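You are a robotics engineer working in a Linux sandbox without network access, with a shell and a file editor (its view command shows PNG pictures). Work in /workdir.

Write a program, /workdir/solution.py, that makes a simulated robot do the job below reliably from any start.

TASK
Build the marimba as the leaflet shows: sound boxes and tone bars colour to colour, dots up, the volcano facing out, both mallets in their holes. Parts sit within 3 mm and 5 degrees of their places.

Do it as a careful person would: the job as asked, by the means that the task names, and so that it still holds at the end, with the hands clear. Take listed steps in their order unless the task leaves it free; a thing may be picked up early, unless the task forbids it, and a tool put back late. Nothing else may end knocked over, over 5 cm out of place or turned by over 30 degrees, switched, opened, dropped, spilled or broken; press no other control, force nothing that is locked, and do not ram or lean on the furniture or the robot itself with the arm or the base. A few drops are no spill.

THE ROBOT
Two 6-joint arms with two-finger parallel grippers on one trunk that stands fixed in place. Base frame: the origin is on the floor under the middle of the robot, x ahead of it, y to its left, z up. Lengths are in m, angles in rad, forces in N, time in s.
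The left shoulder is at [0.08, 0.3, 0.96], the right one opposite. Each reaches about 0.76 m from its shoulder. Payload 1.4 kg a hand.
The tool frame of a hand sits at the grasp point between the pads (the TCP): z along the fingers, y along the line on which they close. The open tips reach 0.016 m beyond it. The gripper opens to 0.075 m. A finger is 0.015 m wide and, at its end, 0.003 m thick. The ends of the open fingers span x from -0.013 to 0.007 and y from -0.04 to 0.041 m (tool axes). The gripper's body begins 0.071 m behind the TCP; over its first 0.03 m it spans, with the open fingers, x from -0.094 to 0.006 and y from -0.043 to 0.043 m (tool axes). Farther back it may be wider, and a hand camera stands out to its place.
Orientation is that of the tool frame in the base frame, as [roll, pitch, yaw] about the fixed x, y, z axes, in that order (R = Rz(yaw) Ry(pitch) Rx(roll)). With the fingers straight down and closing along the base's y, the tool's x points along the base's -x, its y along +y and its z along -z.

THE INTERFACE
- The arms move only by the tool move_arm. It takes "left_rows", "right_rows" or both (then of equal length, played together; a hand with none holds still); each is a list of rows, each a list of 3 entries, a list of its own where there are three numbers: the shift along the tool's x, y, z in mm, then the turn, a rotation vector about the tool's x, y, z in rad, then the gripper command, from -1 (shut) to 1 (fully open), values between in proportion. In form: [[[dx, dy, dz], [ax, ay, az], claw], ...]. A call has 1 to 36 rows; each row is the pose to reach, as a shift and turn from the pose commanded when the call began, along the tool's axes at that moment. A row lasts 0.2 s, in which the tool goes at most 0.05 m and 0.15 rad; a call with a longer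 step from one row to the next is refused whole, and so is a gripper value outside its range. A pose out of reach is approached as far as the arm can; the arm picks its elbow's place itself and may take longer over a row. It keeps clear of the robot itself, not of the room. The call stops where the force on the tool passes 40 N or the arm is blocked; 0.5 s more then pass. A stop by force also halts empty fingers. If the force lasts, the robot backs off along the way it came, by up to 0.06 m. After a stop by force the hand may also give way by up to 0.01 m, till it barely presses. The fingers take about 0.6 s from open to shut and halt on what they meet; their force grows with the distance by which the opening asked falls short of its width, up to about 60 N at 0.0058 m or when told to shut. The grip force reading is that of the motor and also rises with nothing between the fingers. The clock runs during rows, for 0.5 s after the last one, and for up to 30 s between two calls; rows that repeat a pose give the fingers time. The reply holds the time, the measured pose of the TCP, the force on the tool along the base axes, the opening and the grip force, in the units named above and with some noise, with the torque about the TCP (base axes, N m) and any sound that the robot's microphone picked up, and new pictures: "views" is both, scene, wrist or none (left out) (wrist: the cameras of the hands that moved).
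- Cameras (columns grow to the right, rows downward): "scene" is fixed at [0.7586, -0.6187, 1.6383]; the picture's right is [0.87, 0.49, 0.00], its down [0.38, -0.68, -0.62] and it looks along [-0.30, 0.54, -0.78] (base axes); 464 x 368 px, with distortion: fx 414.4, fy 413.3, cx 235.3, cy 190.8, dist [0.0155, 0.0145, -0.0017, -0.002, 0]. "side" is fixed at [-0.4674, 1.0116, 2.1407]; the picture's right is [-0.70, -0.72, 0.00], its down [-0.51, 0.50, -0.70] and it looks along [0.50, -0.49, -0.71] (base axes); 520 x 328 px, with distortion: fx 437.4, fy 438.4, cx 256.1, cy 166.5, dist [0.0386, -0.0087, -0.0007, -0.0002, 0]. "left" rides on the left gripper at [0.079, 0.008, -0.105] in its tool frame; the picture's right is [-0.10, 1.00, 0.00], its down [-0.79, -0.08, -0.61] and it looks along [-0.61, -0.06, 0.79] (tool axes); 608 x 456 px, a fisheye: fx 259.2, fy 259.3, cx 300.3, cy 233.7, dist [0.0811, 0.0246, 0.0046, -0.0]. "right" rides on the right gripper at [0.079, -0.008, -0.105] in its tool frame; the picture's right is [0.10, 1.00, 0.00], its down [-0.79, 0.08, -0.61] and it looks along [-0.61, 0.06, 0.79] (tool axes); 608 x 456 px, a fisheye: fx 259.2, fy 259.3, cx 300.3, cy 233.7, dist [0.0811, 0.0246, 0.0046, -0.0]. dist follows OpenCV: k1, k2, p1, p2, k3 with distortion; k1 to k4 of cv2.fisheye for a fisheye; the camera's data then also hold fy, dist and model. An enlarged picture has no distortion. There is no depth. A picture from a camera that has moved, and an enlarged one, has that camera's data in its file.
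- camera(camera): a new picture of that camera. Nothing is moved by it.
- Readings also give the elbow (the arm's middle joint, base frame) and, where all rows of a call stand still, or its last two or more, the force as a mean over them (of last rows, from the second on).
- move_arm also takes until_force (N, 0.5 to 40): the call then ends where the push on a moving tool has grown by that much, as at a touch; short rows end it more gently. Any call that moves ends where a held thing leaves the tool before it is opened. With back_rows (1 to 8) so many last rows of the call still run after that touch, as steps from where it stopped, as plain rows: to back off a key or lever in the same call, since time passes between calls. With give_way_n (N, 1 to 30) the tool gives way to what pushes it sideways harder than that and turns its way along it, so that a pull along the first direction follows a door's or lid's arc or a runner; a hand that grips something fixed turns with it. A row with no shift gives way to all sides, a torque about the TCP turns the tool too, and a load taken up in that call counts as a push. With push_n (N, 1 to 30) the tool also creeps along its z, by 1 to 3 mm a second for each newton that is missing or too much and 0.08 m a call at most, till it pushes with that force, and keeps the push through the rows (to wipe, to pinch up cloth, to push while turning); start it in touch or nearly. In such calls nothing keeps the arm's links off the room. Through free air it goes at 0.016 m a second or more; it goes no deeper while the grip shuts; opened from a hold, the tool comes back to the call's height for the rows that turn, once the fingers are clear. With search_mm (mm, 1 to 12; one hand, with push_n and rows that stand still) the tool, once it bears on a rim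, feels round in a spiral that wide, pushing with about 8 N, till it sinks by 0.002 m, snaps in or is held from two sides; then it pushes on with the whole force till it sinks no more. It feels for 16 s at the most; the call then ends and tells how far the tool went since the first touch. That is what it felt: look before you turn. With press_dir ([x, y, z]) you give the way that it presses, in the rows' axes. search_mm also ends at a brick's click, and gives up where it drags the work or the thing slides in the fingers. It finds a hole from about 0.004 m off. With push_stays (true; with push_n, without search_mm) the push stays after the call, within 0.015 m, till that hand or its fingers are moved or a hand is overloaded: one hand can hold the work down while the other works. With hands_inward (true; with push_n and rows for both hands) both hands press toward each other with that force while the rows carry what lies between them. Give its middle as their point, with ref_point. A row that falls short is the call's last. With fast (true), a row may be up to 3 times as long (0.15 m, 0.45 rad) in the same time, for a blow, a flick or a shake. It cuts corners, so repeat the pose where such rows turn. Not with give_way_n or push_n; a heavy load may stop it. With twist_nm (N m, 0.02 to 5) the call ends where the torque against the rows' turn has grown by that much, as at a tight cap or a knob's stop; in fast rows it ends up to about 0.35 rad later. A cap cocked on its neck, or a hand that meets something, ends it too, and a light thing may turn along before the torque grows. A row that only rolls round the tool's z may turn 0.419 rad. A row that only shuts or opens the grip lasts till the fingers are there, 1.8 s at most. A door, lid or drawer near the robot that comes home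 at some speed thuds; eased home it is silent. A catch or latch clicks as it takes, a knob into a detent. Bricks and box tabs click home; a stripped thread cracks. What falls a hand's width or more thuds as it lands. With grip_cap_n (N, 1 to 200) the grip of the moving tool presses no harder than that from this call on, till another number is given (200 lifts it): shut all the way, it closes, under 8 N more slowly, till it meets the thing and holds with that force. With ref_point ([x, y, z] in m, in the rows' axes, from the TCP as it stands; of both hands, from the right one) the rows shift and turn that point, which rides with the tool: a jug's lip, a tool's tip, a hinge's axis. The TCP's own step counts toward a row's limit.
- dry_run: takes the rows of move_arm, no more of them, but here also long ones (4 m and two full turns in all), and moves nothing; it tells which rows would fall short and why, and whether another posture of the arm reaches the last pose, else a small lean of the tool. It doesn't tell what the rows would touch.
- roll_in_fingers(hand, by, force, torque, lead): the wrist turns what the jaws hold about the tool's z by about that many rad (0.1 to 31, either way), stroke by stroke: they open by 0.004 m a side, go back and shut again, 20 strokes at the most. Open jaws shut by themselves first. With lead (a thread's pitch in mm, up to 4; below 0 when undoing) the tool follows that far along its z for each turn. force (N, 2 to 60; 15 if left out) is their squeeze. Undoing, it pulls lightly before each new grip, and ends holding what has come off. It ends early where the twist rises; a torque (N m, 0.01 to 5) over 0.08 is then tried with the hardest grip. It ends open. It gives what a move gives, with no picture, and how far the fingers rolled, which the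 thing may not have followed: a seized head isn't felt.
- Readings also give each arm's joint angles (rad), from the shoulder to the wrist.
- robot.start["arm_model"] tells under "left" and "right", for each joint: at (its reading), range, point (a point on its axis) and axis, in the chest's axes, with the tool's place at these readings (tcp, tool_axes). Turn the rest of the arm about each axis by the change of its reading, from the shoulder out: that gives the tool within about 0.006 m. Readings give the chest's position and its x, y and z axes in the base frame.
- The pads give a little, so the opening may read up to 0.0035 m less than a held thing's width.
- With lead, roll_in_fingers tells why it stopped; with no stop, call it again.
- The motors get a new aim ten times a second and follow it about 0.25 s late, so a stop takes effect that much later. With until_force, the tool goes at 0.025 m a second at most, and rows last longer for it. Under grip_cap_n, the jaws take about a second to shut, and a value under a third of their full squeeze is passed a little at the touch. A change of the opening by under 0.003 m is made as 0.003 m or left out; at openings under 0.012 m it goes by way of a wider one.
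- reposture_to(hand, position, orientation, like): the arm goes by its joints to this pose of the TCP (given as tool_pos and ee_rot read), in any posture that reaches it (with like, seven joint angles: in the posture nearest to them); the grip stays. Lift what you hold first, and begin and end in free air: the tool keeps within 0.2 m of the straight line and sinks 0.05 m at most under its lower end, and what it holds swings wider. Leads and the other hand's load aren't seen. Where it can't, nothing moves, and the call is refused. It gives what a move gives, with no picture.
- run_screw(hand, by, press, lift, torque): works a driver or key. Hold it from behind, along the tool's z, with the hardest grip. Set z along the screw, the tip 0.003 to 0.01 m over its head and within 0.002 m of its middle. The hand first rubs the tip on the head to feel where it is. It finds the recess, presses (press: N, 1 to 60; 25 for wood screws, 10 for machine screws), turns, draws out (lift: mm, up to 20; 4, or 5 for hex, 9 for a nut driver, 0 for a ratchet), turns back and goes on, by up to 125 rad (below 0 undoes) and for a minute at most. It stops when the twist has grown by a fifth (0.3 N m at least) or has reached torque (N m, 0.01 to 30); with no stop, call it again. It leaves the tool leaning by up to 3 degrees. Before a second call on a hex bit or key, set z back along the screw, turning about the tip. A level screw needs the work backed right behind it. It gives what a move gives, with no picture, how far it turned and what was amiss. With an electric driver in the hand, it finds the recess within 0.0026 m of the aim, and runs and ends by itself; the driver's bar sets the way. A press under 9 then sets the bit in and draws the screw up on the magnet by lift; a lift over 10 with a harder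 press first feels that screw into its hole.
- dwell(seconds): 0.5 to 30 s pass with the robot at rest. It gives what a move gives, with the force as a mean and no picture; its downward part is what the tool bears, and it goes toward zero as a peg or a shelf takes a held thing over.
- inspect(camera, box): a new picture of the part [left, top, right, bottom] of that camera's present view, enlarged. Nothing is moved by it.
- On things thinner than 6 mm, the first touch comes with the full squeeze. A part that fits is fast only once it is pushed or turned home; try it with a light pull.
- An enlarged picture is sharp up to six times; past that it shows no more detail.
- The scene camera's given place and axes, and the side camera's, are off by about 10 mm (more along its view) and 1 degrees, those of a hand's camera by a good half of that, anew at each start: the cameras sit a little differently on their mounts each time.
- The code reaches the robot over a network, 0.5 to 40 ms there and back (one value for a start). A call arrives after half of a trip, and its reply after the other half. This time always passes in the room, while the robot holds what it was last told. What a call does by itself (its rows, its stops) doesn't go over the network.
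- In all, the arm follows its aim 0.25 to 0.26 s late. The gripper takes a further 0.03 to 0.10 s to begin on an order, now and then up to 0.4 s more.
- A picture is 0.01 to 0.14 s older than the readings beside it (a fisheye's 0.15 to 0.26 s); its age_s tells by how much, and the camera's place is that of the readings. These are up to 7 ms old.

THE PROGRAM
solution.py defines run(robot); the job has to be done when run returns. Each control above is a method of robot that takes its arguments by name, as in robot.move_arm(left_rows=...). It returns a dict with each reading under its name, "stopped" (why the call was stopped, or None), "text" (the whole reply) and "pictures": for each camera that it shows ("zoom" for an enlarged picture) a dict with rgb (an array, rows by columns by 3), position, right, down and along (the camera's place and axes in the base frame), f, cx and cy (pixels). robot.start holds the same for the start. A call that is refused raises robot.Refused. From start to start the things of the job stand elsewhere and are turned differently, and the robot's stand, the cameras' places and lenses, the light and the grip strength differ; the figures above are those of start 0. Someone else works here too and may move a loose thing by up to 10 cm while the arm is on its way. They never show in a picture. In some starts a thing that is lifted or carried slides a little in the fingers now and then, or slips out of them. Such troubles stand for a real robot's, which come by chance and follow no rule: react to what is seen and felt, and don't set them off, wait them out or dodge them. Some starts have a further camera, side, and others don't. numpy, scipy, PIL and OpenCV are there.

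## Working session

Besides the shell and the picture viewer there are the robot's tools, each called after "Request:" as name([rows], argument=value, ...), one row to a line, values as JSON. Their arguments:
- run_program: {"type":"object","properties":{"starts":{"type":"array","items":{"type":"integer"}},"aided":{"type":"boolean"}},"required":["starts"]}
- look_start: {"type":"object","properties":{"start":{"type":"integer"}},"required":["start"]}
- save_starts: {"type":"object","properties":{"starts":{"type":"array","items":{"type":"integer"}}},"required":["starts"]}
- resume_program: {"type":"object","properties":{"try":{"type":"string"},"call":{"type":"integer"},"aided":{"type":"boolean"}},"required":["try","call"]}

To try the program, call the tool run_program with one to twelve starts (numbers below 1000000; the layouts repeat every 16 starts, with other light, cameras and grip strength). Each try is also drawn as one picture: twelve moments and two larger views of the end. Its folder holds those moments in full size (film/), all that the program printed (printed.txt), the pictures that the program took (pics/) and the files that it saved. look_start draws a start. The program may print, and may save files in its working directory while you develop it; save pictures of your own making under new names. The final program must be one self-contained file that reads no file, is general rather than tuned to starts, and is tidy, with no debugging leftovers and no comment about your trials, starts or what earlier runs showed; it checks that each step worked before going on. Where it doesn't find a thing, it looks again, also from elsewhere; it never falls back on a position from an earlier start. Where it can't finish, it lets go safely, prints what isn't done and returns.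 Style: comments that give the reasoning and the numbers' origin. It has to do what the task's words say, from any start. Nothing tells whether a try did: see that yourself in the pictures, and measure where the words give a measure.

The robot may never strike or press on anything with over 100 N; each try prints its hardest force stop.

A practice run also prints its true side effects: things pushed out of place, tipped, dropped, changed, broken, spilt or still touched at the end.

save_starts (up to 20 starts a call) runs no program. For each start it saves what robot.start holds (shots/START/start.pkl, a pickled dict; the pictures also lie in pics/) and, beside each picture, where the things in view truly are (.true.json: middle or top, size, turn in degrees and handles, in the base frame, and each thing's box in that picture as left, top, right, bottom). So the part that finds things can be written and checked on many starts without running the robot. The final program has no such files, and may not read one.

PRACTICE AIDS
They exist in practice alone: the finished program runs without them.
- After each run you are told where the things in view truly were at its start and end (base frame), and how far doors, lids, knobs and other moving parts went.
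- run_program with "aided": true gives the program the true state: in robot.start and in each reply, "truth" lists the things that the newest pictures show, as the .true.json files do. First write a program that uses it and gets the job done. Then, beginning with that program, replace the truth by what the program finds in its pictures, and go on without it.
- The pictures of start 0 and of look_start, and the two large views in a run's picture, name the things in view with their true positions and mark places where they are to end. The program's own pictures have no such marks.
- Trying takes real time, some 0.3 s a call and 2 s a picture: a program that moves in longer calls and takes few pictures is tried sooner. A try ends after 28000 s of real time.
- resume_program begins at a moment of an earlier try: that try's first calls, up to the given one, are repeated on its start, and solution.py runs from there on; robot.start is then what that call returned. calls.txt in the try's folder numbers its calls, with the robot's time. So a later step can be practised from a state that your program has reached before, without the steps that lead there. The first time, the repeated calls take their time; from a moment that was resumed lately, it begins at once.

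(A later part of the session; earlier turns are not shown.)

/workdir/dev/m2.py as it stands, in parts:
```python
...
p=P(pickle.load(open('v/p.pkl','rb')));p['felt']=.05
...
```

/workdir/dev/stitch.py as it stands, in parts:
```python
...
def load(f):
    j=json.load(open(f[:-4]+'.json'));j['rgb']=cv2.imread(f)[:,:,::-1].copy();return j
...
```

```bash
cd /workdir && cat src/d_fit.py src/e_arm.py
```

```text
# ======================================================================================
# Pictures, and fitting shapes to the edges in them
# ======================================================================================

# Shadows and gloss change lightness far more than hue, so lightness counts less in an edge.
LAB_WEIGHTS = np.array([0.6, 1.0, 1.0], np.float32)


def to_lab(rgb):
    return cv2.cvtColor(np.asarray(rgb, np.float32) / 255, cv2.COLOR_RGB2Lab) * LAB_WEIGHTS


PAINT_LAB = to_lab([list(PAINTS.values())])[0]


class View:
    """An enlarged (so undistorted) picture with its camera's pose T: x right, y down, z along."""

    def __init__(self, picture, T=None, gains=(1, 1, 1)):
        self.raw, self.f = picture["rgb"], picture["f"]
        self.centre = np.array([picture["cx"], picture["cy"]], float)
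        self.size = np.array(self.raw.shape[1::-1])
        self.T = camera_pose(picture) if T is None else T
        self.balance(gains)

    def balance(self, gains):
        self.gains = np.asarray(gains, np.float32)
        self.rgb = np.minimum(self.raw * self.gains, 255)
        self.lab = cv2.GaussianBlur(to_lab(self.rgb), (0, 0), 0.7)
        self.slopes = {}

    @property
    def eye(self):
        return self.T[:3, 3]

    def project(self, points):
        """Pixels and depths of points in the base frame."""
        local = (points - self.eye) @ self.T[:3, :3]
        return local[..., :2] / np.maximum(local[..., 2:], 1e-3) * self.f + self.centre, local[..., 2]

    def rays(self, pixels):
        flat = (pixels - self.centre) / self.f
        return unit(np.concatenate([flat, np.ones_like(flat[..., :1])], -1)) @ self.T[:3, :3].T

    def holds(self, pixels, border=3):
        return ((pixels > border) & (pixels < self.size - 1 - border)).all(-1)

    def slope(self, level):
        """Colour gradients of the picture at 1 / 2**level of its size."""
        if level not in self.slopes:
            small = self.lab
            for _ in range(level):
                small = cv2.pyrDown(small)
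            self.slopes[level] = [cv2.Sobel(small, -1, dx, 1 - dx, scale=1 / 8) for dx in (1, 0)]
        return self.slopes[level]


def camera_pose(picture):
    axes = np.array([picture["right"], picture["down"], picture["along"]]).T
    return pose(rexp(rlog(axes)), picture["position"])


def lookup(image, pixels, smooth=True):
    """Values of an image at an array (n, m, 2) of pixels."""
    return cv2.remap(image, np.ascontiguousarray(pixels, np.float32), None,
                     cv2.INTER_LINEAR if smooth else cv2.INTER_NEAREST, borderMode=cv2.BORDER_REPLICATE)


class Edges:
    """The points on the edges of `sought` that a view should show, with the colour step
    expected across each. `scene` is everything that can hide them or lie behind them."""

    def __init__(self, view, sought, scene, spacing=4.0, most=900):
        self.view = view
        found = [self.candidates(thing, scene.index(thing), spacing, most) for thing in sought]
        points, ways, owner, index = (np.concatenate(column) for column in zip(*found))
        pixels, depth = view.project(points)
        tangent = unit(view.project(points + 0.1 * MM * ways)[0] - pixels)
        across = tangent[:, ::-1] * [-1, 1]
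        # A ray a little to each side tells whether the edge is in sight and what it divides.
        sides = [trace(view.eye, view.rays(pixels + step * across), scene) for step in (-0.9, 0.9)]
        (d0, o0, p0, n0), (d1, o1, p1, n1) = sides
        distance = norm(points - view.eye)
        slack = 1 * MM + 5 * distance / view.f
        jump = np.abs(d0 - d1) > 2 * slack
        keep = ((np.abs(np.minimum(d0, d1) - distance) < slack) & ((o0 == owner) | (o1 == owner))
                & ((p0 != p1) | jump | ((n0 * n1).sum(1) < 0.8)))
        step = PAINT_LAB[p1] - PAINT_LAB[p0]
        plain = (norm(step) < 12) | (p0 == PAINT["unknown"]) | (p1 == PAINT["unknown"])
        self.points, self.pixels, self.across = points[keep], pixels[keep], across[keep]
        self.depth, self.owner, self.index = depth[keep], owner[keep], index[keep]
        self.step, self.plain = unit(step[keep]).astype(np.float32), plain[keep]
        self.scene = scene

    def candidates(self, thing, owner, spacing, most):
        shape, view = thing.shape, self.view
        sight = spot(inv(thing.T), view.eye) - shape.edge_points
        facing = np.einsum("nfc,nc->nf", shape.edge_faces, sight) > 0
        shown = np.where(shape.edge_soft, facing[:, 0] != facing[:, 1], facing.any(1))
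        points = carry(thing.T, shape.edge_points)
        pixels, depth = view.project(points)
        length = EDGE_STEP * view.f / np.maximum(depth, 0.01) * norm(np.cross(shape.edge_ways, unit(sight)))
        rank = np.arange(len(points)) / max(len(points), 1) * spacing / np.maximum(length, 1e-6)
        index = np.nonzero(shown & (rank < 1) & (depth > 0.03) & view.holds(pixels))[0]
        index = index[np.argsort(rank[index])[:most]]
        return points[index], shape.edge_ways[index] @ thing.T[:3, :3].T, np.full(len(index), owner), index

    def __len__(self):
        return len(self.points)

    def motion(self, freedoms):
        """Pixels moved by each point for a unit of each freedom: (n, 2, 6 * len(freedoms))."""
        view = self.view
        flat = (self.pixels - view.centre) / view.f
        axes = view.T[:3, :3].T
        pull = (axes[:2] - flat[:, :, None] * axes[2]) * (view.f / self.depth)[:, None, None]
        columns = []
        for freedom in freedoms:
            moves = np.array([thing in freedom.members for thing in self.scene], float)[self.owner]
            moves -= view in freedom.members
            twist = np.concatenate([pull, np.cross((self.points - freedom.centre)[:, None], pull)], 2)
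            columns.append(moves[:, None, None] * twist @ freedom.basis)
        return np.concatenate(columns, 2)

    def strength(self, slope, chosen=slice(None)):
        """The part of colour slopes (n, m, 3) across the edges that is of the expected kind."""
        size = np.sqrt(np.einsum("nmc,nmc->nm", slope, slope)) + 1e-3
        along = np.maximum(np.einsum("nmc,nc->nm", slope, self.step[chosen]), 0)
        return np.where(self.plain[chosen, None], 0.6 * size, along * along / size)

    def seek(self, reach):
        """The peaks of strength within `reach` pixels: offsets (n, m) and heights from 0 to 1."""
        steps = np.arange(-reach - 2, reach + 3.0)
        line = self.pixels[:, None] + steps[:, None] * self.across[:, None]
        beside = self.across[:, None, ::-1] * [-1.2, 1.2]
        colours = sum(lookup(self.view.lab, line + k * beside) for k in (-1, 0, 1)) / 3
        strength = self.strength((colours[:, 2:] - colours[:, :-2]) / 2)
        before, middle, after = strength[:, :-2], strength[:, 1:-1], strength[:, 2:]
        peak = (middle > before) & (middle >= after) & (middle > 0.8)
        offsets = steps[2:-2] + (before - after) / np.minimum(2 * (before + after - 2 * middle), -1e-6) * peak
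        return offsets, peak * middle / (middle + 3)

    def agreement(self):
        """For each point, from 0 to 1, how surely the picture has its edge just there."""
        if not len(self):
            return np.zeros(0)
        offsets, heights = self.seek(3)
        width = np.maximum(1.3, 0.6 * MM * self.view.f / self.depth)[:, None]
        return (np.minimum(2 * heights, 1) * np.exp(-0.5 * (offsets / width) ** 2)).max(1)


class Freedom:
    """Things and views that may move together, by about `shifts` and `turns` along the axes of `pivot`."""

    def __init__(self, members, pivot, shifts, turns):
        self.members, self.centre, self.moved = list(members), pivot[:3, 3].copy(), np.zeros(6)
        self.basis = np.zeros((6, 6))
        self.basis[:3, :3], self.basis[3:, 3:] = pivot[:3, :3] * shifts, pivot[:3, :3] * turns

    def move(self, amount):
        twist = self.basis @ amount
        change = shift(self.centre + twist[:3]) @ pose(rexp(twist[3:])) @ shift(-self.centre)
        for member in self.members:
            member.T = change @ member.T
        self.centre, self.moved = self.centre + twist[:3], self.moved + amount


def apply_moves(freedoms, amounts):
    for freedom, amount in zip(freedoms, amounts.reshape(-1, 6)):
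        freedom.move(amount)


def fit_roughly(views, sought, scene, freedoms, tries=500, rounds=7):
    """Cross-entropy search through the freedoms' range, on ever finer copies of the pictures."""
    sets = []
    for view in views:
        edges = Edges(view, sought, scene, spacing=5, most=2400 // len(sought) + 100)
        chosen = np.lexsort((np.random.default_rng(0).random(len(edges)), edges.plain))[:max(400 // len(views), 150)]
        if len(chosen) > 5:
            sets.append((edges, chosen, edges.motion(freedoms)[chosen].astype(np.float32)))
    if not sets:
        return
    rng = np.random.default_rng(1)
    moved = np.concatenate([freedom.moved for freedom in freedoms])
    mean, spread = np.zeros(len(moved)), np.eye(len(moved)) * 1.3
    for _ in range(rounds):
        trials = mean + rng.standard_normal((tries, len(mean))) @ spread.T
        trials[0] = mean
        score, count, finest = 0, 0, True
        for edges, chosen, motion in sets:
            scatter = np.sqrt(((motion @ spread) ** 2).sum((1, 2)).mean())
            level = int(np.clip(np.log2(scatter / 2.5 + 1e-6), 0, 3))
            finest &= scatter < 2
            pixels = edges.pixels[chosen, None] + np.swapaxes(motion @ trials.T.astype(np.float32), 1, 2)
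            across = edges.across[chosen].astype(np.float32)
            slope = sum(lookup(image, pixels / 2 ** level, False) * across[:, k, None, None]
                        for k, image in enumerate(edges.view.slope(level)))
            strength = edges.strength(slope, chosen)
            score, count = score + (strength / (strength + 3)).sum(0), count + len(chosen)
        best = trials[np.argsort(0.002 * ((trials + moved) ** 2).sum(1) - score / count)[:tries // 12]]
        mean = best.mean(0)
        spread = np.linalg.cholesky(np.cov(best.T) + 0.15 * spread @ spread.T + 1e-9 * np.eye(len(mean)))
        if finest:
            break
    apply_moves(freedoms, mean)


def fit_finely(views, sought, scene, freedoms, reaches=(6, 3), most=700):
    """Robust least squares on the nearest fitting edges. Gives the covariance of the freedoms."""
    size = 6 * len(freedoms)
    information = np.eye(size)
    for reach in reaches:
        sets = [edges for edges in (Edges(view, sought, scene, most=most) for view in views) if len(edges)]
        if not sets:
            break
        slope = np.vstack([np.einsum("nc,nck->nk", e.across, e.motion(freedoms)) for e in sets])
        offsets, heights = (np.vstack(column) for column in zip(*[e.seek(reach) for e in sets]))
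        # Neighbouring points err alike, so each counts as a reading good to 2 px or 1 mm.
        trust = np.concatenate([np.where(e.plain, 0.6, 1) / (4 + (MM * e.view.f / e.depth) ** 2 / 2) for e in sets])
        moved, amounts = np.concatenate([freedom.moved for freedom in freedoms]), np.zeros(size)
        for width in np.geomspace(reach / 1.5, max(reach / 4, 0.9), 6):
            misses = offsets - (slope @ amounts)[:, None]
            weights = heights * np.exp(-0.5 * (misses / width) ** 2)
            pick = np.arange(len(misses)), weights.argmax(1)
            weighted = slope * (weights[pick] * trust)[:, None]
            information = weighted.T @ slope + np.eye(size)
            amounts = np.linalg.solve(information, weighted.T @ offsets[pick] - moved)
        apply_moves(freedoms, amounts)
    return np.linalg.inv(information)


def fit(views, sought, scene, freedoms):
    fit_roughly(views, sought, scene, freedoms)
    return fit_finely(views, sought, scene, freedoms)


def match(views, thing, scene):
    """How well a thing's clear edges agree with the pictures (0 to 1), and how many are in sight."""
    scores = [edges.agreement()[~edges.plain] for edges in (Edges(view, [thing], scene) for view in views)]
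    scores = np.concatenate(scores)
    return scores.sum() / (len(scores) + 3), len(scores)
# ======================================================================================
# The arms: kinematics, a model of their errors, and moves that allow for joint friction
# ======================================================================================

# Link lengths and joint ranges (less a reserve for the friction allowance) from the robot's arm_model.
UPPER_ARM, FOREARM, ELBOW_KINK = 0.264, np.hypot(0.245, 0.06), np.arctan2(0.06, 0.245)
WRIST_LINK, WRIST_TO_TCP = 0.074, np.array([0.044, 0, 0.1663])
FINGERS_DOWN = np.diag([-1.0, 1.0, -1.0])
LOWEST = np.array([-1.7, -1.45, 0.46, -1.49, 0.09, -2.01])
HIGHEST = np.array([1.7, 1.98, 2.75, 1.49, 3.05, 2.01])
FULL_OPENING = 0.075

# How far each joint stays behind its aim (friction over stiffness), and each link behind its motor.
FRICTION = np.array([0.0065, 0.019, 0.019, 0.023, 0.017, 0.014])
BACKLASH = np.array([0.003, 0.001, 0.0008, 0.0012, 0.002, 0.0028])

# The unknowns of an arm and their spread: the pose of its base, the joints' zeros, their sag
# per N m, the backlash, the camera's seat, and a remainder that changes as the joints move.
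BASE, ZERO, SAG, LASH, SEAT, REST = (slice(k, k + 6) for k in range(0, 36, 6))
ERROR_SPREAD = np.concatenate([[0.012, 0.012, 0.004, 0.012, 0.016, 0.015], [0.02, 0.015, 0.015, 0.03, 0.025, 0.03],
                               [1e-6, 0.002, 0.002, 0.008, 0.008, 0.008], [0.0007] * 6,
                               [0.004, 0.004, 0.011, 0.008, 0.008, 0.008], [0.0008] * 3 + [0.0015] * 3])


def chain(side, q):
    """A point on each joint's axis, the axes and the tool's pose. side: 1 right, -1 left."""
    q = np.asarray(q, float)
    pan = rz(side * q[..., 0])
    foot = np.broadcast_to([0.06, -0.3 * side, 0.96], q.shape[:-1] + (3,))
    shoulder = foot + 0.02 * pan[..., 0]
    elbow = shoulder + UPPER_ARM * (pan @ ry(q[..., 1]))[..., 2]
    wrist = elbow + FOREARM * (pan @ ry(q[..., 1] + q[..., 2] - ELBOW_KINK))[..., 2]
    link = pan @ ry(q[..., 1:4].sum(-1) - np.pi)
    knuckle = wrist - WRIST_LINK * link[..., 2]
    R = link @ rx(side * (np.pi / 2 - q[..., 4])) @ rz(-side * q[..., 5]) @ FINGERS_DOWN
    axes = [side * pan[..., 2], pan[..., 1], pan[..., 1], pan[..., 1], -side * link[..., 0], side * R[..., 2]]
    return (np.stack([foot, shoulder, elbow, wrist, knuckle, knuckle], -2), np.stack(axes, -2),
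            pose(R, knuckle + R @ WRIST_TO_TCP))


def joints_for(side, T):
    """The joint angles for tool poses, elbow up. Out of reach the elbow comes out straight."""
    R = T[..., :3, :3]
    knuckle = T[..., :3, 3] - R @ WRIST_TO_TCP - [0.06, -0.3 * side, 0.96]
    pan = np.arctan2(knuckle[..., 1], knuckle[..., 0])
    M = rz(-pan) @ R @ FINGERS_DOWN
    pitch = np.arctan2(M[..., 0, 2], M[..., 2, 2])
    out = norm(knuckle[..., :2]) - 0.02 + WRIST_LINK * np.sin(pitch)
    high = knuckle[..., 2] + WRIST_LINK * np.cos(pitch)
    bend = np.arccos(np.clip((out ** 2 + high ** 2 - UPPER_ARM ** 2 - FOREARM ** 2) / (2 * UPPER_ARM * FOREARM), -1, 1))
    lean = np.arctan2(out, high) - np.arctan2(FOREARM * np.sin(bend), UPPER_ARM + FOREARM * np.cos(bend))
    return np.stack([side * pan, lean, bend + ELBOW_KINK, pitch + np.pi - lean - bend - ELBOW_KINK,
                     np.pi / 2 + side * np.arcsin(np.clip(M[..., 1, 2], -1, 1)),
                     -side * np.arctan2(M[..., 1, 0], M[..., 1, 1])], -1)


def weight_on_joints(side, q):
    """Torques of gravity (N m), for rough link masses: they only scale the sag."""
    points, axes, tool = chain(side, q)
    centres = np.concatenate([(points[..., 1:5, :] + points[..., 2:, :]) / 2,
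                              spot(tool, (-0.035, 0, -0.1))[..., None, :]], -2)
    pulls = np.array([12.8, 9.8, 4.4, 3.9, 6.9]) * (np.arange(5) >= np.arange(6)[:, None] - 1)
    levers = pulls @ centres - pulls.sum(1)[:, None] * points
    return (np.cross(levers, -UP) * axes).sum(-1)


def twist_pose(twist):
    return pose(rexp(twist[3:]), twist[:3])


def twist_between(A, B):
    """Shift and turn, in the base's axes, that take pose A to pose B."""
    return np.concatenate([B[:3, 3] - A[:3, 3], rlog(B[:3, :3] @ A[:3, :3].T)])


def read_pose(reply, name):
    return pose(Rotation.from_euler("xyz", reply[name + "_ee_rot"]).as_matrix(), reply[name + "_tool_pos"])


class Setback(Exception):
    """A step didn't go as planned; the message says how."""


class Arm:
    """Joint angles called q are those that the links truly have; `motors` are those read."""

    def __init__(self, robot, name):
        self.robot, self.name, self.side = robot, name, 1 if name == "right" else -1
        self.errors, self.doubt = np.zeros(36), np.diag(ERROR_SPREAD ** 2)
        self.errors[LASH] = BACKLASH
        self.mount = inv(read_pose(robot.start, name)) @ camera_pose(robot.start["pictures"][name])
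        self.lash, self.push, self.motors = np.zeros(6), np.zeros(6), None
        self.read(robot.start)
        self.aim, self.opening = self.motors.copy(), self.width
        self.held, self.hold = None, None

    def read(self, reply):
        """The angles come rounded to 0.001 rad; the finer reading of the TCP's place refines them."""
        motors = np.array(reply[self.name + "_joint angles"])[[0, 1, 3, 4, 5, 6]]
        points, axes, tool = chain(self.side, motors)
        slope = np.cross(axes, tool[:3, 3] - points)
        motors += slope @ np.linalg.solve(slope.T @ slope + 0.03 * np.eye(3), reply[self.name + "_tool_pos"] - tool[:3, 3])
        if self.motors is not None:
            self.lash = np.clip(self.lash + (motors - self.motors) / BACKLASH, -1, 1)
        self.motors, self.width = motors, reply[self.name + "_width"]

    # ---- where the links truly are

    def base(self, errors):
        foot = shift((0.06, -0.3 * self.side, 0.96))
        return foot @ twist_pose(errors[BASE]) @ inv(foot)

    def give(self, q, lash, errors):
        return errors[ZERO] + errors[REST] + errors[SAG] * weight_on_joints(self.side, q) - errors[LASH] * lash

    def camera_for(self, motors, lash, errors):
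        tool = self.base(errors) @ chain(self.side, motors + self.give(motors, lash, errors))[2]
        return tool @ self.mount @ twist_pose(errors[SEAT])

    @property
    def q(self):
        return self.motors + self.give(self.motors, self.lash, self.errors)

    @property
    def tool(self):
        return self.tool_at(self.q)

    @property
    def lens(self):
        """The camera's pose in the tool's frame."""
        return self.mount @ twist_pose(self.errors[SEAT])

    def tool_at(self, q):
        return self.base(self.errors) @ chain(self.side, q)[2]

    def solve(self, T):
        """Joint angles for true tool poses, and how far (rad) they keep inside the joints' ranges."""
        q = joints_for(self.side, inv(self.base(self.errors)) @ T)
        motors = q - self.errors[ZERO]
        return q, np.minimum(np.minimum(motors - LOWEST, HIGHEST - motors).min(-1), q[..., 2] - LOWEST[2])

    # ---- moving

    def send(self, aims, opening=None, **options):
        """Play the motors' aims as rows, split where a row or a call would be too long."""
        self.opening = self.opening if opening is None else float(np.clip(opening, 0, FULL_OPENING))
        poses, last = [], self.aim
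        for aim in aims:
            far, turn = gap(*chain(self.side, [last, aim])[2])
            parts = int(max(far / 0.044, turn / 0.135)) + 1
            poses += [last + (aim - last) * (k + 1) / parts for k in range(parts)]
            last = aim
        while poses:
            steps = inv(chain(self.side, self.aim)[2]) @ chain(self.side, poses[:36])[2]
            turns = rlog(steps[:, :3, :3])
            count = int(np.argmax(np.append(norm(turns) > 2.9, True)))
            rows = [[(step[:3, 3] / MM).tolist(), turn.tolist(), 2 * self.opening / FULL_OPENING - 1]
                    for step, turn in zip(steps[:count], turns)]
            reply = self.robot.move_arm(**{self.name + "_rows": rows}, **options)
            self.aim, poses = poses[count - 1], poses[count:]
            self.read(reply)
            if reply["stopped"]:
                raise Setback(f"the {self.name} arm was stopped: {reply['stopped']}")
        return reply

    def aim_for(self, q, push, share):
        return q - self.give(q, np.sign(push), self.errors) + share * FRICTION * push

    def follow(self, path, opening=None, rest=1, **options):
        """Go through the joint angles of path, one a row. Each motor is aimed beyond its goal by most
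        of its friction, the way it is going, so that it arrives just short and needn't turn back."""
        aims, last, aim = [], self.q, self.aim
        travel = np.zeros(6)
        for q in path:
            moving = np.abs(q - last) > 0.0008
            way = np.where(moving, np.sign(q - last), self.push)
            travel = np.where(way == self.push, travel, 0) + np.where(moving, q - last, 0)
            aim = np.where(moving, self.aim_for(q, way, 0.85), aim)
            self.push, last = way, np.where(moving, q, last)
            aims.append(aim)
        reply = self.send(aims + [aim] * rest, opening, **options)
        self.lash = np.where(np.abs(travel) > 0.02, self.push, self.lash)
        return reply

    def settle(self, q, within=0.0005, tries=4):
        """Nudge the joints that are off until the TCP is within that distance of its goal."""
        goal = self.tool_at(q)
        for _ in range(tries):
            far, turn = gap(self.tool, goal)
            if far < within and turn < 12 * within:
                break
            miss = q - self.q
            points, axes, tool = chain(self.side, q)
            off = np.abs(miss) * np.maximum(norm(np.cross(axes, tool[:3, 3] - points)), 0.1) > within / 2
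            way = np.where(off, np.sign(miss), self.push)
            onward = self.aim + miss + self.errors[LASH] * (way - self.lash)
            aim = np.where(way == self.push, onward, self.aim_for(q, way, 0.75))
            self.push = way
            self.send([np.where(off, aim, self.aim)] * 2)
        return gap(self.tool, goal)[0]
```

```bash
cd /workdir && cat dev/pmodels.py dev/m5.py dev/lib.py dev/spy.py dev/build.py dev/m2.py dev/m1.py dev/truth.py dev/mont.py; python -c "
import pickle;p=pickle.load(open('v/p.pkl','rb'));print({k:round(float(v),1) for k,v in p.items()})"
```

```text
from lib import *
class P(dict):
    __getattr__=dict.__getitem__
p0=P(pitch=46,deck=118,deckt=12,deckw=68,deckw2=68,sx=14.5,sy=19,rail=144,felt=1.5,rw=5,pin=161,pinr=2.5,pintip=1.2,pinc=4,node=.276,
 w0=-220,w1=-200,ww=85,wh=145,b0=200,b1=242,bw=70,bh=118,b2=85,b3=28,bp=52,hx=221.5,hy=31,hr=4.8,
 s0=52,s1=68,sz0=14,sz1=30,gx0=72,gx1=83,gx2=91,gy0=-88,gy1=-84,gy2=-73,gy3=-65,gz0=30,gz1=36,gz2=90,gc=0,
 cz=18,bx=13,by=17.5,tap=25,tx=3,ty=4,band0=34,band1=44,ix=9,iy=14,
 barh=13,holer=3.9,dotr=11,barw=15,
 rl=240,rw2=30,rh=49,rbw=36,rbh=6,rsx=15,rsy=19.5,rhx=222,rhr=5,rt=10,
 mr=3.5,mh0=175,mh1=194,mh2=200,mhr=12,mhr2=8,
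 pl=80,pt=4,ph=65,pz=8,stl=50,stw=13,sth=28,stb=22,stbh=6)
def frame(p):
    L=[(cuboid((p.w0,p.w1),(-p.ww,p.ww),(0,p.wh)),'dark'),
       (cuboid((p.b0,p.b1),(-p.bw,p.bw),(p.b2,p.bh)),'dark'),(cuboid((p.b0,p.b1),(-p.bw,p.bw),(0,p.b3)),'dark')]
    zs=(p.deck-p.deckt,p.deck);X=(np.arange(8)-3.5)*p.pitch;ends=[p.w1]+[x+d for x in X for d in(-p.sx,p.sx)]+[p.b0]
    for a,b in zip(ends[::2],ends[1::2]): L.append((cuboid((a,b),(-p.sy,p.sy),zs),'wood'))
    node=lambda x:p.node*(190-9*(x/p.pitch+3.5))
    for s in(-1,1):
        L+=[(cuboid((p.b0,p.b1),(s*p.bp,s*p.bw),(p.b3,p.b2)),'dark'),(cuboid((p.w1,p.b0),(s*p.s0,s*p.s1),(p.sz0,p.sz1)),'dark'),
            (cuboid((p.w1,p.b0),(s*p.sy,s*p.deckw),zs),'wood'),(lathe(p.hx,s*p.hy,[(p.hr,p.bh),(p.hr,p.bh+.1)]),'hole','round')]
        for z,m in(((p.deck,p.rail-p.felt),'wood'),((p.rail-p.felt,p.rail),'felt')):
            L.append((np.array([(x,s*node(x)+d,h) for x in(p.w1,p.b0) for d in(-p.rw,p.rw) for h in z]),m))
        for x in X: L.append((lathe(x,s*node(x),[(p.pinr,p.rail),(p.pinr,p.pin-p.pinc),(p.pintip,p.pin)],8),'brass','round'))
        g=lambda a,b:(p.gc+s*a,p.gc+s*b)
        L+=[(cuboid(g(p.gx1,p.gx2),(p.gy0,p.gy3),(p.gz1,p.gz2)),'dark'),(cuboid(g(p.gx0,p.gx1),(p.gy0,p.gy1),(p.gz1,p.gz2)),'dark'),(cuboid(g(p.gx0,p.gx1),(p.gy2,p.gy3),(p.gz1,p.gz2)),'dark')]
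    L.append((cuboid((p.gc-p.gx2,p.gc+p.gx2),(p.gy0,p.gy3),(p.gz0,p.gz1)),'dark'))
    return L
def sbox(p,k):
    t=(120-7*k)/2;c=COLOURS[k]
    return [(frustum((15,23,t-p.cz),(15,23,t)),c),(frustum((p.bx,p.by,t-p.cz),(p.bx,p.by,-t+p.tap),(p.tx,p.ty,-t)),'wood'),
      (frustum((p.bx+.1,p.by+.1,t-p.band0),(p.bx+.1,p.by+.1,t-p.band1)),c),(frustum((p.ix,p.iy,t),(p.ix,p.iy,t+.1)),'hole')]
def bar(p,k):
    l=190-9*k
    return [(cuboid((-p.barw,p.barw),(-l/2,l/2),(0,p.barh)),'bar'),(lathe(0,0,[(p.dotr,p.barh),(p.dotr,p.barh+.1)],16),COLOURS[k],'round')]+[(lathe(0,s*p.node*l,[(p.holer,p.barh),(p.holer,p.barh+.1)]),'hole','round') for s in(-1,1)]
def rack(p):
    X=(np.arange(8)-3.5)*50;ends=[-p.rl]+[x+d for x in X for d in(-p.rsx,p.rsx)]+[p.rl]
    L=[(cuboid((-p.rl,p.rl),(-p.rbw,p.rbw),(0,p.rbh)),'wood'),(cuboid((-p.rl+10,p.rl-10),(-p.rsy,p.rsy),(p.rbh,p.rh-p.rt)),'hole','mute')]
    for a,b in zip(ends[::2],ends[1::2]): L.append((cuboid((a,b),(-p.rsy,p.rsy),(p.rh-p.rt,p.rh)),'wood'))
    for s in(-1,1): L+=[(cuboid((-p.rl,p.rl),(s*p.rsy,s*p.rw2),(p.rbh,p.rh)),'wood'),(lathe(s*p.rhx,0,[(p.rhr,p.rh),(p.rhr,p.rh+.1)]),'hole','round')]
    return L
def mallet(p):
    return [(lathe(0,0,[(p.mr,p.rbh),(p.mr,p.mh0+p.rbh)]),'stick','round'),(lathe(0,0,[(p.mhr2,p.mh0+p.rbh),(p.mhr,p.mh0+p.rbh+p.mh2-p.mh1),(p.mhr,p.mh1+p.rbh),(p.mhr2,p.mh2+p.rbh)]),'head','round')]
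def panel(p): return [(cuboid((-p.pl,p.pl),(-p.pt,p.pt),(p.pz,p.pz+p.ph)),'cream')]
def stand(p): return [(cuboid((-p.stl,p.stl),(-p.stb,p.stb),(0,p.stbh)),'wood')]+[(cuboid((-p.stl,p.stl),(s*(p.pt+1),s*p.stw),(p.stbh,p.sth)),'wood') for s in(-1,1)]
def builder(name):
    w=name.split()
    if len(w)==2 and w[1] in('box','bar'): return lambda p:{'box':sbox,'bar':bar}[w[1]](p,COLOURS.index(w[0]))
    return globals()[w[0]]
def flat(x,y,yaw,z=.74): return pose(rz(yaw*DEG),(x,y,z))
TABLE=Shape([(cuboid((-282,444),(-690,690),(-30,0)),'table','mute')])
def pfit(sets,p,names,iters=4,reach=(6,4,3,3,2,2,2,2)):
    """sets: list of (views,things,scene,freedoms); joint fit of the params `names` and of all poses"""
    for it in range(iters):
        H=np.eye(len(names))*1e-1;g=np.zeros(len(names));back=[];cache={}
        for views,things,scene,fr in sets:
            for t in things:
                if t.name not in cache:
                    b=builder(t.name);base=b(p);sh=Shape(base);dv=[]
                    for n in names:
                        q=P(p);e=1e-3;q[n]+=e;alt=b(q);d=[(np.array(x[0])-np.array(y[0]))/e*MM for x,y in zip(alt,base)]
                        if any(np.abs(x).max()>0 for x in d):
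                            off=np.cumsum([0]+[len(x) for x in d]);D=np.vstack(d);k,i,j,s=sh.edge_source.T;k=k.astype(int)
                            dv.append(D[off[k]+i.astype(int)]*(1-s)[:,None]+D[off[k]+j.astype(int)]*s[:,None])
                        else: dv.append(np.zeros((len(sh.edge_points),3)))
                    cache[t.name]=sh,np.stack(dv,2)
                t.shape=cache[t.name][0]
            Js=[];rs=[];ws=[]
            for v in views:
                e=Edges(v,things,scene,spacing=3,most=3000)
                if not len(e): continue
                J=np.einsum('nc,nck->nk',e.across,e.motion(fr));fl=(e.pixels-v.centre)/v.f;ax=v.T[:3,:3].T
                pull=np.einsum('nc,ncd->nd',e.across,(ax[:2]-fl[:,:,None]*ax[2])*(v.f/e.depth)[:,None,None]);Jp=np.zeros((len(e),len(names)))
                for t in things:
                    m=e.owner==scene.index(t);Jp[m]=np.einsum('nd,ndk->nk',pull[m]@t.T[:3,:3],cache[t.name][1][e.index[m]])
                R=reach[it];o,h=e.seek(R);w=h*np.exp(-.5*(o/(R/1.6))**2);k=np.arange(len(e)),w.argmax(1)
                Js.append(np.c_[Jp,J]);rs.append(o[k]);ws.append(w[k]*np.where(e.plain,.6,1))
            J=np.vstack(Js);r=np.concatenate(rs);w=np.concatenate(ws)/2;n=len(names)
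            A=(J*w[:,None]).T@J;b=(J*w[:,None]).T@r;D=A[n:,n:]+np.eye(len(A)-n);b[n:]-=np.concatenate([f.moved for f in fr])
            K=np.linalg.solve(D,np.c_[A[n:,:n],b[n:]]);H+=A[:n,:n]-A[:n,n:]@K[:,:n];g+=b[:n]-A[:n,n:]@K[:,n];back.append((fr,K))
        d=np.linalg.solve(H,g)
        for n,x in zip(names,d): p[n]+=x
        for fr,K in back: apply_moves(fr,K[:,-1]-K[:,:-1]@d)
    sd=np.sqrt(np.diag(np.linalg.inv(H)))
    print(' '.join(f'{n}={p[n]:.{4 if n=="node" else 1}f}'+(f'(±{s:.1f})' if s>.15 else '') for n,s in zip(names,sd)))
from m1 import *
def rod(a,b,r,sides=10):
    a,b=np.array(a,float),np.array(b,float);z=unit(b-a);x=unit(np.cross(z,[.3,.5,.8]));return lathe(0,0,[(r,0),(r,norm(b-a))],sides)@np.array([x,np.cross(z,x),z])+a
def sl(z,x0,x1,y0,y1): return grid((x0,x1),(y0,y1),(z,))
LV=[(16,-4,6.5,0,3),(-11,-31,6.5,0,8),(-29,-49.5,6.5,1,16.5),(-44,-97,6.3,3,24),(-60,-97,6,5,27)]
def finger(s): return Shape([(np.vstack([sl(*a),sl(*b)])*[1,s,1],'robot') for a,b in zip(LV,LV[1:])])
HAND=Shape([(cuboid((-94,6),(-42,42),(-83,-60)),'robot'),(rod((-44,0,-83),(-44,0,-200),29),'robot','round'),(rod((-15,0,-115),(87,0,-115),4),'robot','round'),(cuboid((76,98),(-19,19),(-126,-104)),'robot')])
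WR=Shape([(rod((0,-36,74),(0,36,74),33),'robot','round'),(rod((30,0,0),(105,0,0),31),'robot','round'),(cuboid((0,70),(-32,32),(20,74)),'robot')])
FORE=Shape([(rod((0,-38,0),(0,38,0),36),'robot','round'),(cuboid((-90,-30),(-28,28),(0,230)),'robot')])
UPA=Shape([(rod((0,-42,0),(0,42,0),36),'robot','round'),(cuboid((-28,28),(-30,30),(0,264)),'robot')])
BODY=Shape([(cuboid((-100,140),(-400,400),(850,893)),'robot'),(rod((0,0,0),(0,0,850),55),'robot','round'),(rod((-50,0,893),(-50,0,1500),20),'robot','round')])
def robot_things(side,q,w):
    P,A,T=chain(side,q);pan=rz(side*q[0])
    return [Thing('hand',HAND,T),Thing('f',finger(1),T@shift((0,w/2,0))),Thing('f',finger(-1),T@shift((0,-w/2,0))),Thing('w',WR,pose(pan@ry(q[1:4].sum()-np.pi),P[4])),Thing('fo',FORE,pose(pan@ry(q[1]+q[2]),P[2])),Thing('u',UPA,pose(pan@ry(q[1]),P[1]))]
if __name__=='__main__':
    import kin
    ims=[]
    for s in(9,13):
        log=pickle.load(open(f'runs/006_start{s}/log.pkl','rb'));r=None;k=0
        for e in log:
            if 'right_tool_pos' in e['r']: r=e['r']
            if e['tag']=='zoom_scene' and e['pics']['zoom']['f']<1500:
                v=View(e['pics']['zoom']);th=robot_things(1,kin.read_q(r,'right'),r['right_width'])
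                f=Freedom([v],th[0].T,.012,.01);fit([v],th[:3],th,[f])
                v.raw=((v.raw/255.)**.6*255).astype(np.uint8);ims.append(overlay(v,th,th,1.3,col=(0,255,0)))
    print(len(ims));ims=(ims+[ims[0]*0]*9)[:9];cv2.imwrite('v/a.png',np.vstack([np.hstack(ims[i:i+3]) for i in (0,3,6)]))
import sys,glob,json,pickle,os,time
sys.path.insert(0,'/workdir/dev')
def load_src(*names):
    for f in sorted(glob.glob('/workdir/src/*.py')):
        if not names or os.path.basename(f)[0] in names: exec(compile(open(f).read(),f,'exec'),globals())
load_src(*os.environ.get('SRC',''))
np.set_printoptions(precision=2,suppress=True,linewidth=170)
from mont import mont
from truth import truth
def load_pic(f):
    j=json.load(open(f[:-4]+'.json'));j['rgb']=cv2.imread(f)[:,:,::-1].copy();return j
def overlay(view,sought,scene,scale=1,crop=None,spacing=2,col=None):
    im=cv2.resize(view.raw[:,:,::-1],None,fx=scale,fy=scale,interpolation=cv2.INTER_CUBIC)
    e=Edges(view,sought,scene,spacing=spacing,most=9000);a=e.agreement()
    for u,s,p in zip((e.pixels+.5)*scale-.5,a,e.plain):
        c=col or ((0,255,0) if s>.5 else (255,128,0) if p else (255,0,255))
        x,y=int(round(u[0])),int(round(u[1]));im[y:y+1+(scale>1.6),x:x+1+(scale>1.6)]=c
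    if crop is not None:
        uv=view.project(np.vstack([carry(t.T,t.shape.hull) for t in crop]))[0]*scale
        lo=np.maximum(uv.min(0)-15,0).astype(int);hi=(uv.max(0)+15).astype(int);im=im[lo[1]:hi[1],lo[0]:hi[0]]
    return im
def unfish(p,f=230,W=760,H=620):
    K=np.array([[p['f'],0,p['cx']],[0,p['fy'],p['cy']],[0,0,1]]);N=np.array([[f,0,W/2],[0,f,H/2+20],[0,0,1.]])
    m=cv2.fisheye.initUndistortRectifyMap(K,np.array(p['dist'],float),np.eye(3),N,(W,H),cv2.CV_32FC1)
    o=dict(p);o.update(rgb=cv2.remap(p['rgb'],*m,cv2.INTER_CUBIC,borderMode=cv2.BORDER_REPLICATE),f=f,cx=N[0,2],cy=N[1,2]);return o
import pickle,time
class Spy:
    def __init__(s,robot): s.r=robot;s.log=[];s.start=robot.start;s.Refused=robot.Refused
    def __getattr__(s,n):
        def call(**kw):
            t=time.time();r=getattr(s.r,n)(**kw);s.log.append((n,kw,{k:v for k,v in r.items() if k!='pictures'},time.time()-t));return r
        return call
def glide(a,q,**kw):
    q0=a.q;n=int(np.abs(q-q0).max()/.1)+1;return a.follow([q0+(q-q0)*(k+1)/n for k in range(n)],**kw)
import sys,glob,os
# usage: build.py LETTERS [extra files]
parts=[open(f).read().rstrip() for f in sorted(glob.glob('/workdir/src/*.py')) if sys.argv[1]=='all' or os.path.basename(f)[0] in sys.argv[1]]
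parts+=[open(f).read().rstrip() for f in sys.argv[2:]]
open('/workdir/solution.py','w').write('\n\n\n'.join(parts)+'\n')
from m1 import *
import kin
p=P(pickle.load(open('v/p.pkl','rb')));p['felt']=.05
out={}
for s in (9,13):
    S=setup(p,(s,));_,things,scene,_=S[s]
    log=pickle.load(open(f'runs/006_start{s}/log.pkl','rb'));rows=[]
    corr={h:np.eye(4) for h in kin.SIDE}
    for i,e in enumerate(log):
        if not e['tag'].startswith('cam_'): continue
        h=e['tag'][4:];v=View(unfish(e['pics'][h]));T0=v.T.copy();best=None
        for k,start in enumerate((T0@corr[h],T0)):
            v.T=start.copy();f=Freedom([v],v.T,.015,.05);fit_roughly([v],things,scene,[f],tries=1500,rounds=10)
            f=Freedom([v],v.T,.006,.02);fit([v],things,scene,[f]);C=fit_finely([v],things,scene,[f],(3,2))
            m=match([v],things[0],scene)
            if best is None or m[0]>best[0][0]: best=m,v.T.copy(),np.sqrt(np.diag(f.basis@C@f.basis.T))
            if m[0]>.55: break
        m,T,sd=best;D=inv(T0)@T
        if m[0]>.5: corr[h]=D
        r=log[i-1]['r']
        print(s,h,f'{m[0]:.2f} {m[1]}',(T[:3,3]-T0[:3,3])*1000,rlog(T[:3,:3]@T0[:3,:3].T)/DEG,sd[:3].max().round(5),(sd[3:].max()/DEG).round(2))
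        prev=[x for x in log[:i-1] if h+'_tool_pos' in x['r']][-1]
        rows.append(dict(h=h,m=m,T=T,T0=T0,q=kin.read_q(r,h),read=kin.read_pose(r,h),cmd=log[i-1]['cmd'][h],qprev=kin.read_q(prev['r'],h),force=r[h+'_force'],mom=r[h+'_moment']))
    out[s]=rows
pickle.dump(out,open('v/arm.pkl','wb'))
from pmodels import *
def setup(p,starts=(9,13,5,8)):
  S={}
  for s in starts:
    t=truth(s);c=t['marimba frame']['centre'];yaw=t['marimba frame']['yaw']
    F=Thing('frame',Shape(frame(p)),flat(c[0],c[1],yaw)@shift((-.011,.002,0)))
    R=Thing('rack',Shape(rack(p)),flat({9:.325,13:.425,5:.275,8:.275}[s],{9:-.04,13:.01,5:.06,8:.06}[s],-90))
    things=[F,R]
    for k,cn in enumerate(COLOURS[:7]):
        b=t[cn+' dotted tone bar'];things.append(Thing(cn+' bar',Shape(bar(p,k)),flat(*b['centre'][:2],b['yaw'])))
    scene=things+[Thing('table',TABLE,flat(R.T[0,3]+.193,R.T[1,3],0))]
    views=[View(load_pic(f'v/m{s}_{k}.png')) for k in(0,1)];fr=[]
    for v in views:
        f=Freedom([v],v.T,.012,.018);t0=time.time();fit_roughly([v],things,scene,[f]);fit([v],things,scene,[f]);fr.append(f);v.slopes={}
    for x in things: fr.append(Freedom([x],x.T,(.0007,.0007,0),(0,0,.008)) if 'bar' in x.name else Freedom([x],x.T,(.003,.003,0),(0,0,.01)))
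    S[s]=(views,things,scene,fr)
  return S
def tri(*obs):
    A=np.zeros((3,3));b=np.zeros(3)
    for v,F,uv in obs:
        Ti=inv(F.T);o=spot(Ti,v.eye);d=Ti[:3,:3]@v.rays(np.array(uv,float));M=np.eye(3)-np.outer(d,d);A+=M;b+=M@o
    P=np.linalg.solve(A,b)
    return P*1000,[round(float(norm(v.project(spot(F.T,P))[0]-uv)),1) for v,F,uv in obs]
import json,glob
def truth(s):
    d={}
    for f in glob.glob(f'/workdir/shots/{s}/pics/*.true.json'):
        for t in json.load(open(f))['things']: d[t['name']]=t
    return d
import sys, cv2, numpy as np
def mont(files, out, cols=2, scale=1.0):
    ims=[cv2.imread(f) if isinstance(f,str) else f for f in files]
    ims=[cv2.resize(i,None,fx=scale,fy=scale,interpolation=cv2.INTER_CUBIC if scale>1 else cv2.INTER_AREA) for i in ims if i is not None]
    h=max(i.shape[0] for i in ims); w=max(i.shape[1] for i in ims)
    rows=(len(ims)+cols-1)//cols
    M=np.zeros((rows*h,cols*w,3),np.uint8)
    for k,i in enumerate(ims):
        M[(k//cols)*h:(k//cols)*h+i.shape[0],(k%cols)*w:(k%cols)*w+i.shape[1]]=i
    cv2.imwrite(out,M)
if __name__=='__main__':
    mont(sys.argv[4:],sys.argv[1],int(sys.argv[2]),float(sys.argv[3]))
{'pitch': 46.0, 'deck': 116.5, 'deckt': 9.2, 'deckw': 70.2, 'deckw2': 68.0, 'sx': 14.7, 'sy': 18.7, 'rail': 141.9, 'felt': 0.0, 'rw': 5.3, 'pin': 159.7, 'pinr': 2.2, 'pintip': 1.2, 'pinc': 4.0, 'node': 0.3, 'w0': -218.8, 'w1': -201.1, 'ww': 84.4, 'wh': 142.0, 'b0': 200.1, 'b1': 241.5, 'bw': 69.7, 'bh': 116.6, 'b2': 82.5, 'b3': 27.2, 'bp': 52.2, 'hx': 222.1, 'hy': 32.1, 'hr': 4.8, 's0': 50.2, 's1': 65.9, 'sz0': 7.9, 'sz1': 24.0, 'gx0': 68.3, 'gx1': 81.7, 'gx2': 91.8, 'gy0': -89.4, 'gy1': -86.0, 'gy2': -76.6, 'gy3': -70.1, 'gz0': 65.3, 'gz1': 72.4, 'gz2': 116.5, 'gc': -0.0, 'cz': 18.0, 'bx': 13.0, 'by': 17.5, 'tap': 25.0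, 'tx': 3.0, 'ty': 4.0, 'band0': 34.0, 'band1': 44.0, 'ix': 9.0, 'iy': 14.0, 'barh': 11.7, 'holer': 3.5, 'dotr': 10.7, 'barw': 15.0, 'rl': 239.8, 'rw2': 29.9, 'rh': 48.6, 'rbw': 35.8, 'rbh': 5.7, 'rsx': 15.8, 'rsy': 19.9, 'rhx': 222.1, 'rhr': 4.9, 'rt': 9.8, 'mr': 3.5, 'mh0': 175.0, 'mh1': 194.0, 'mh2': 200.0, 'mhr': 12.0, 'mhr2': 8.0, 'pl': 80.0, 'pt': 4.0, 'ph': 65.0, 'pz': 8.0, 'stl': 50.0, 'stw': 13.0, 'sth': 28.0, 'stb': 22.0, 'stbh': 6.0}
```

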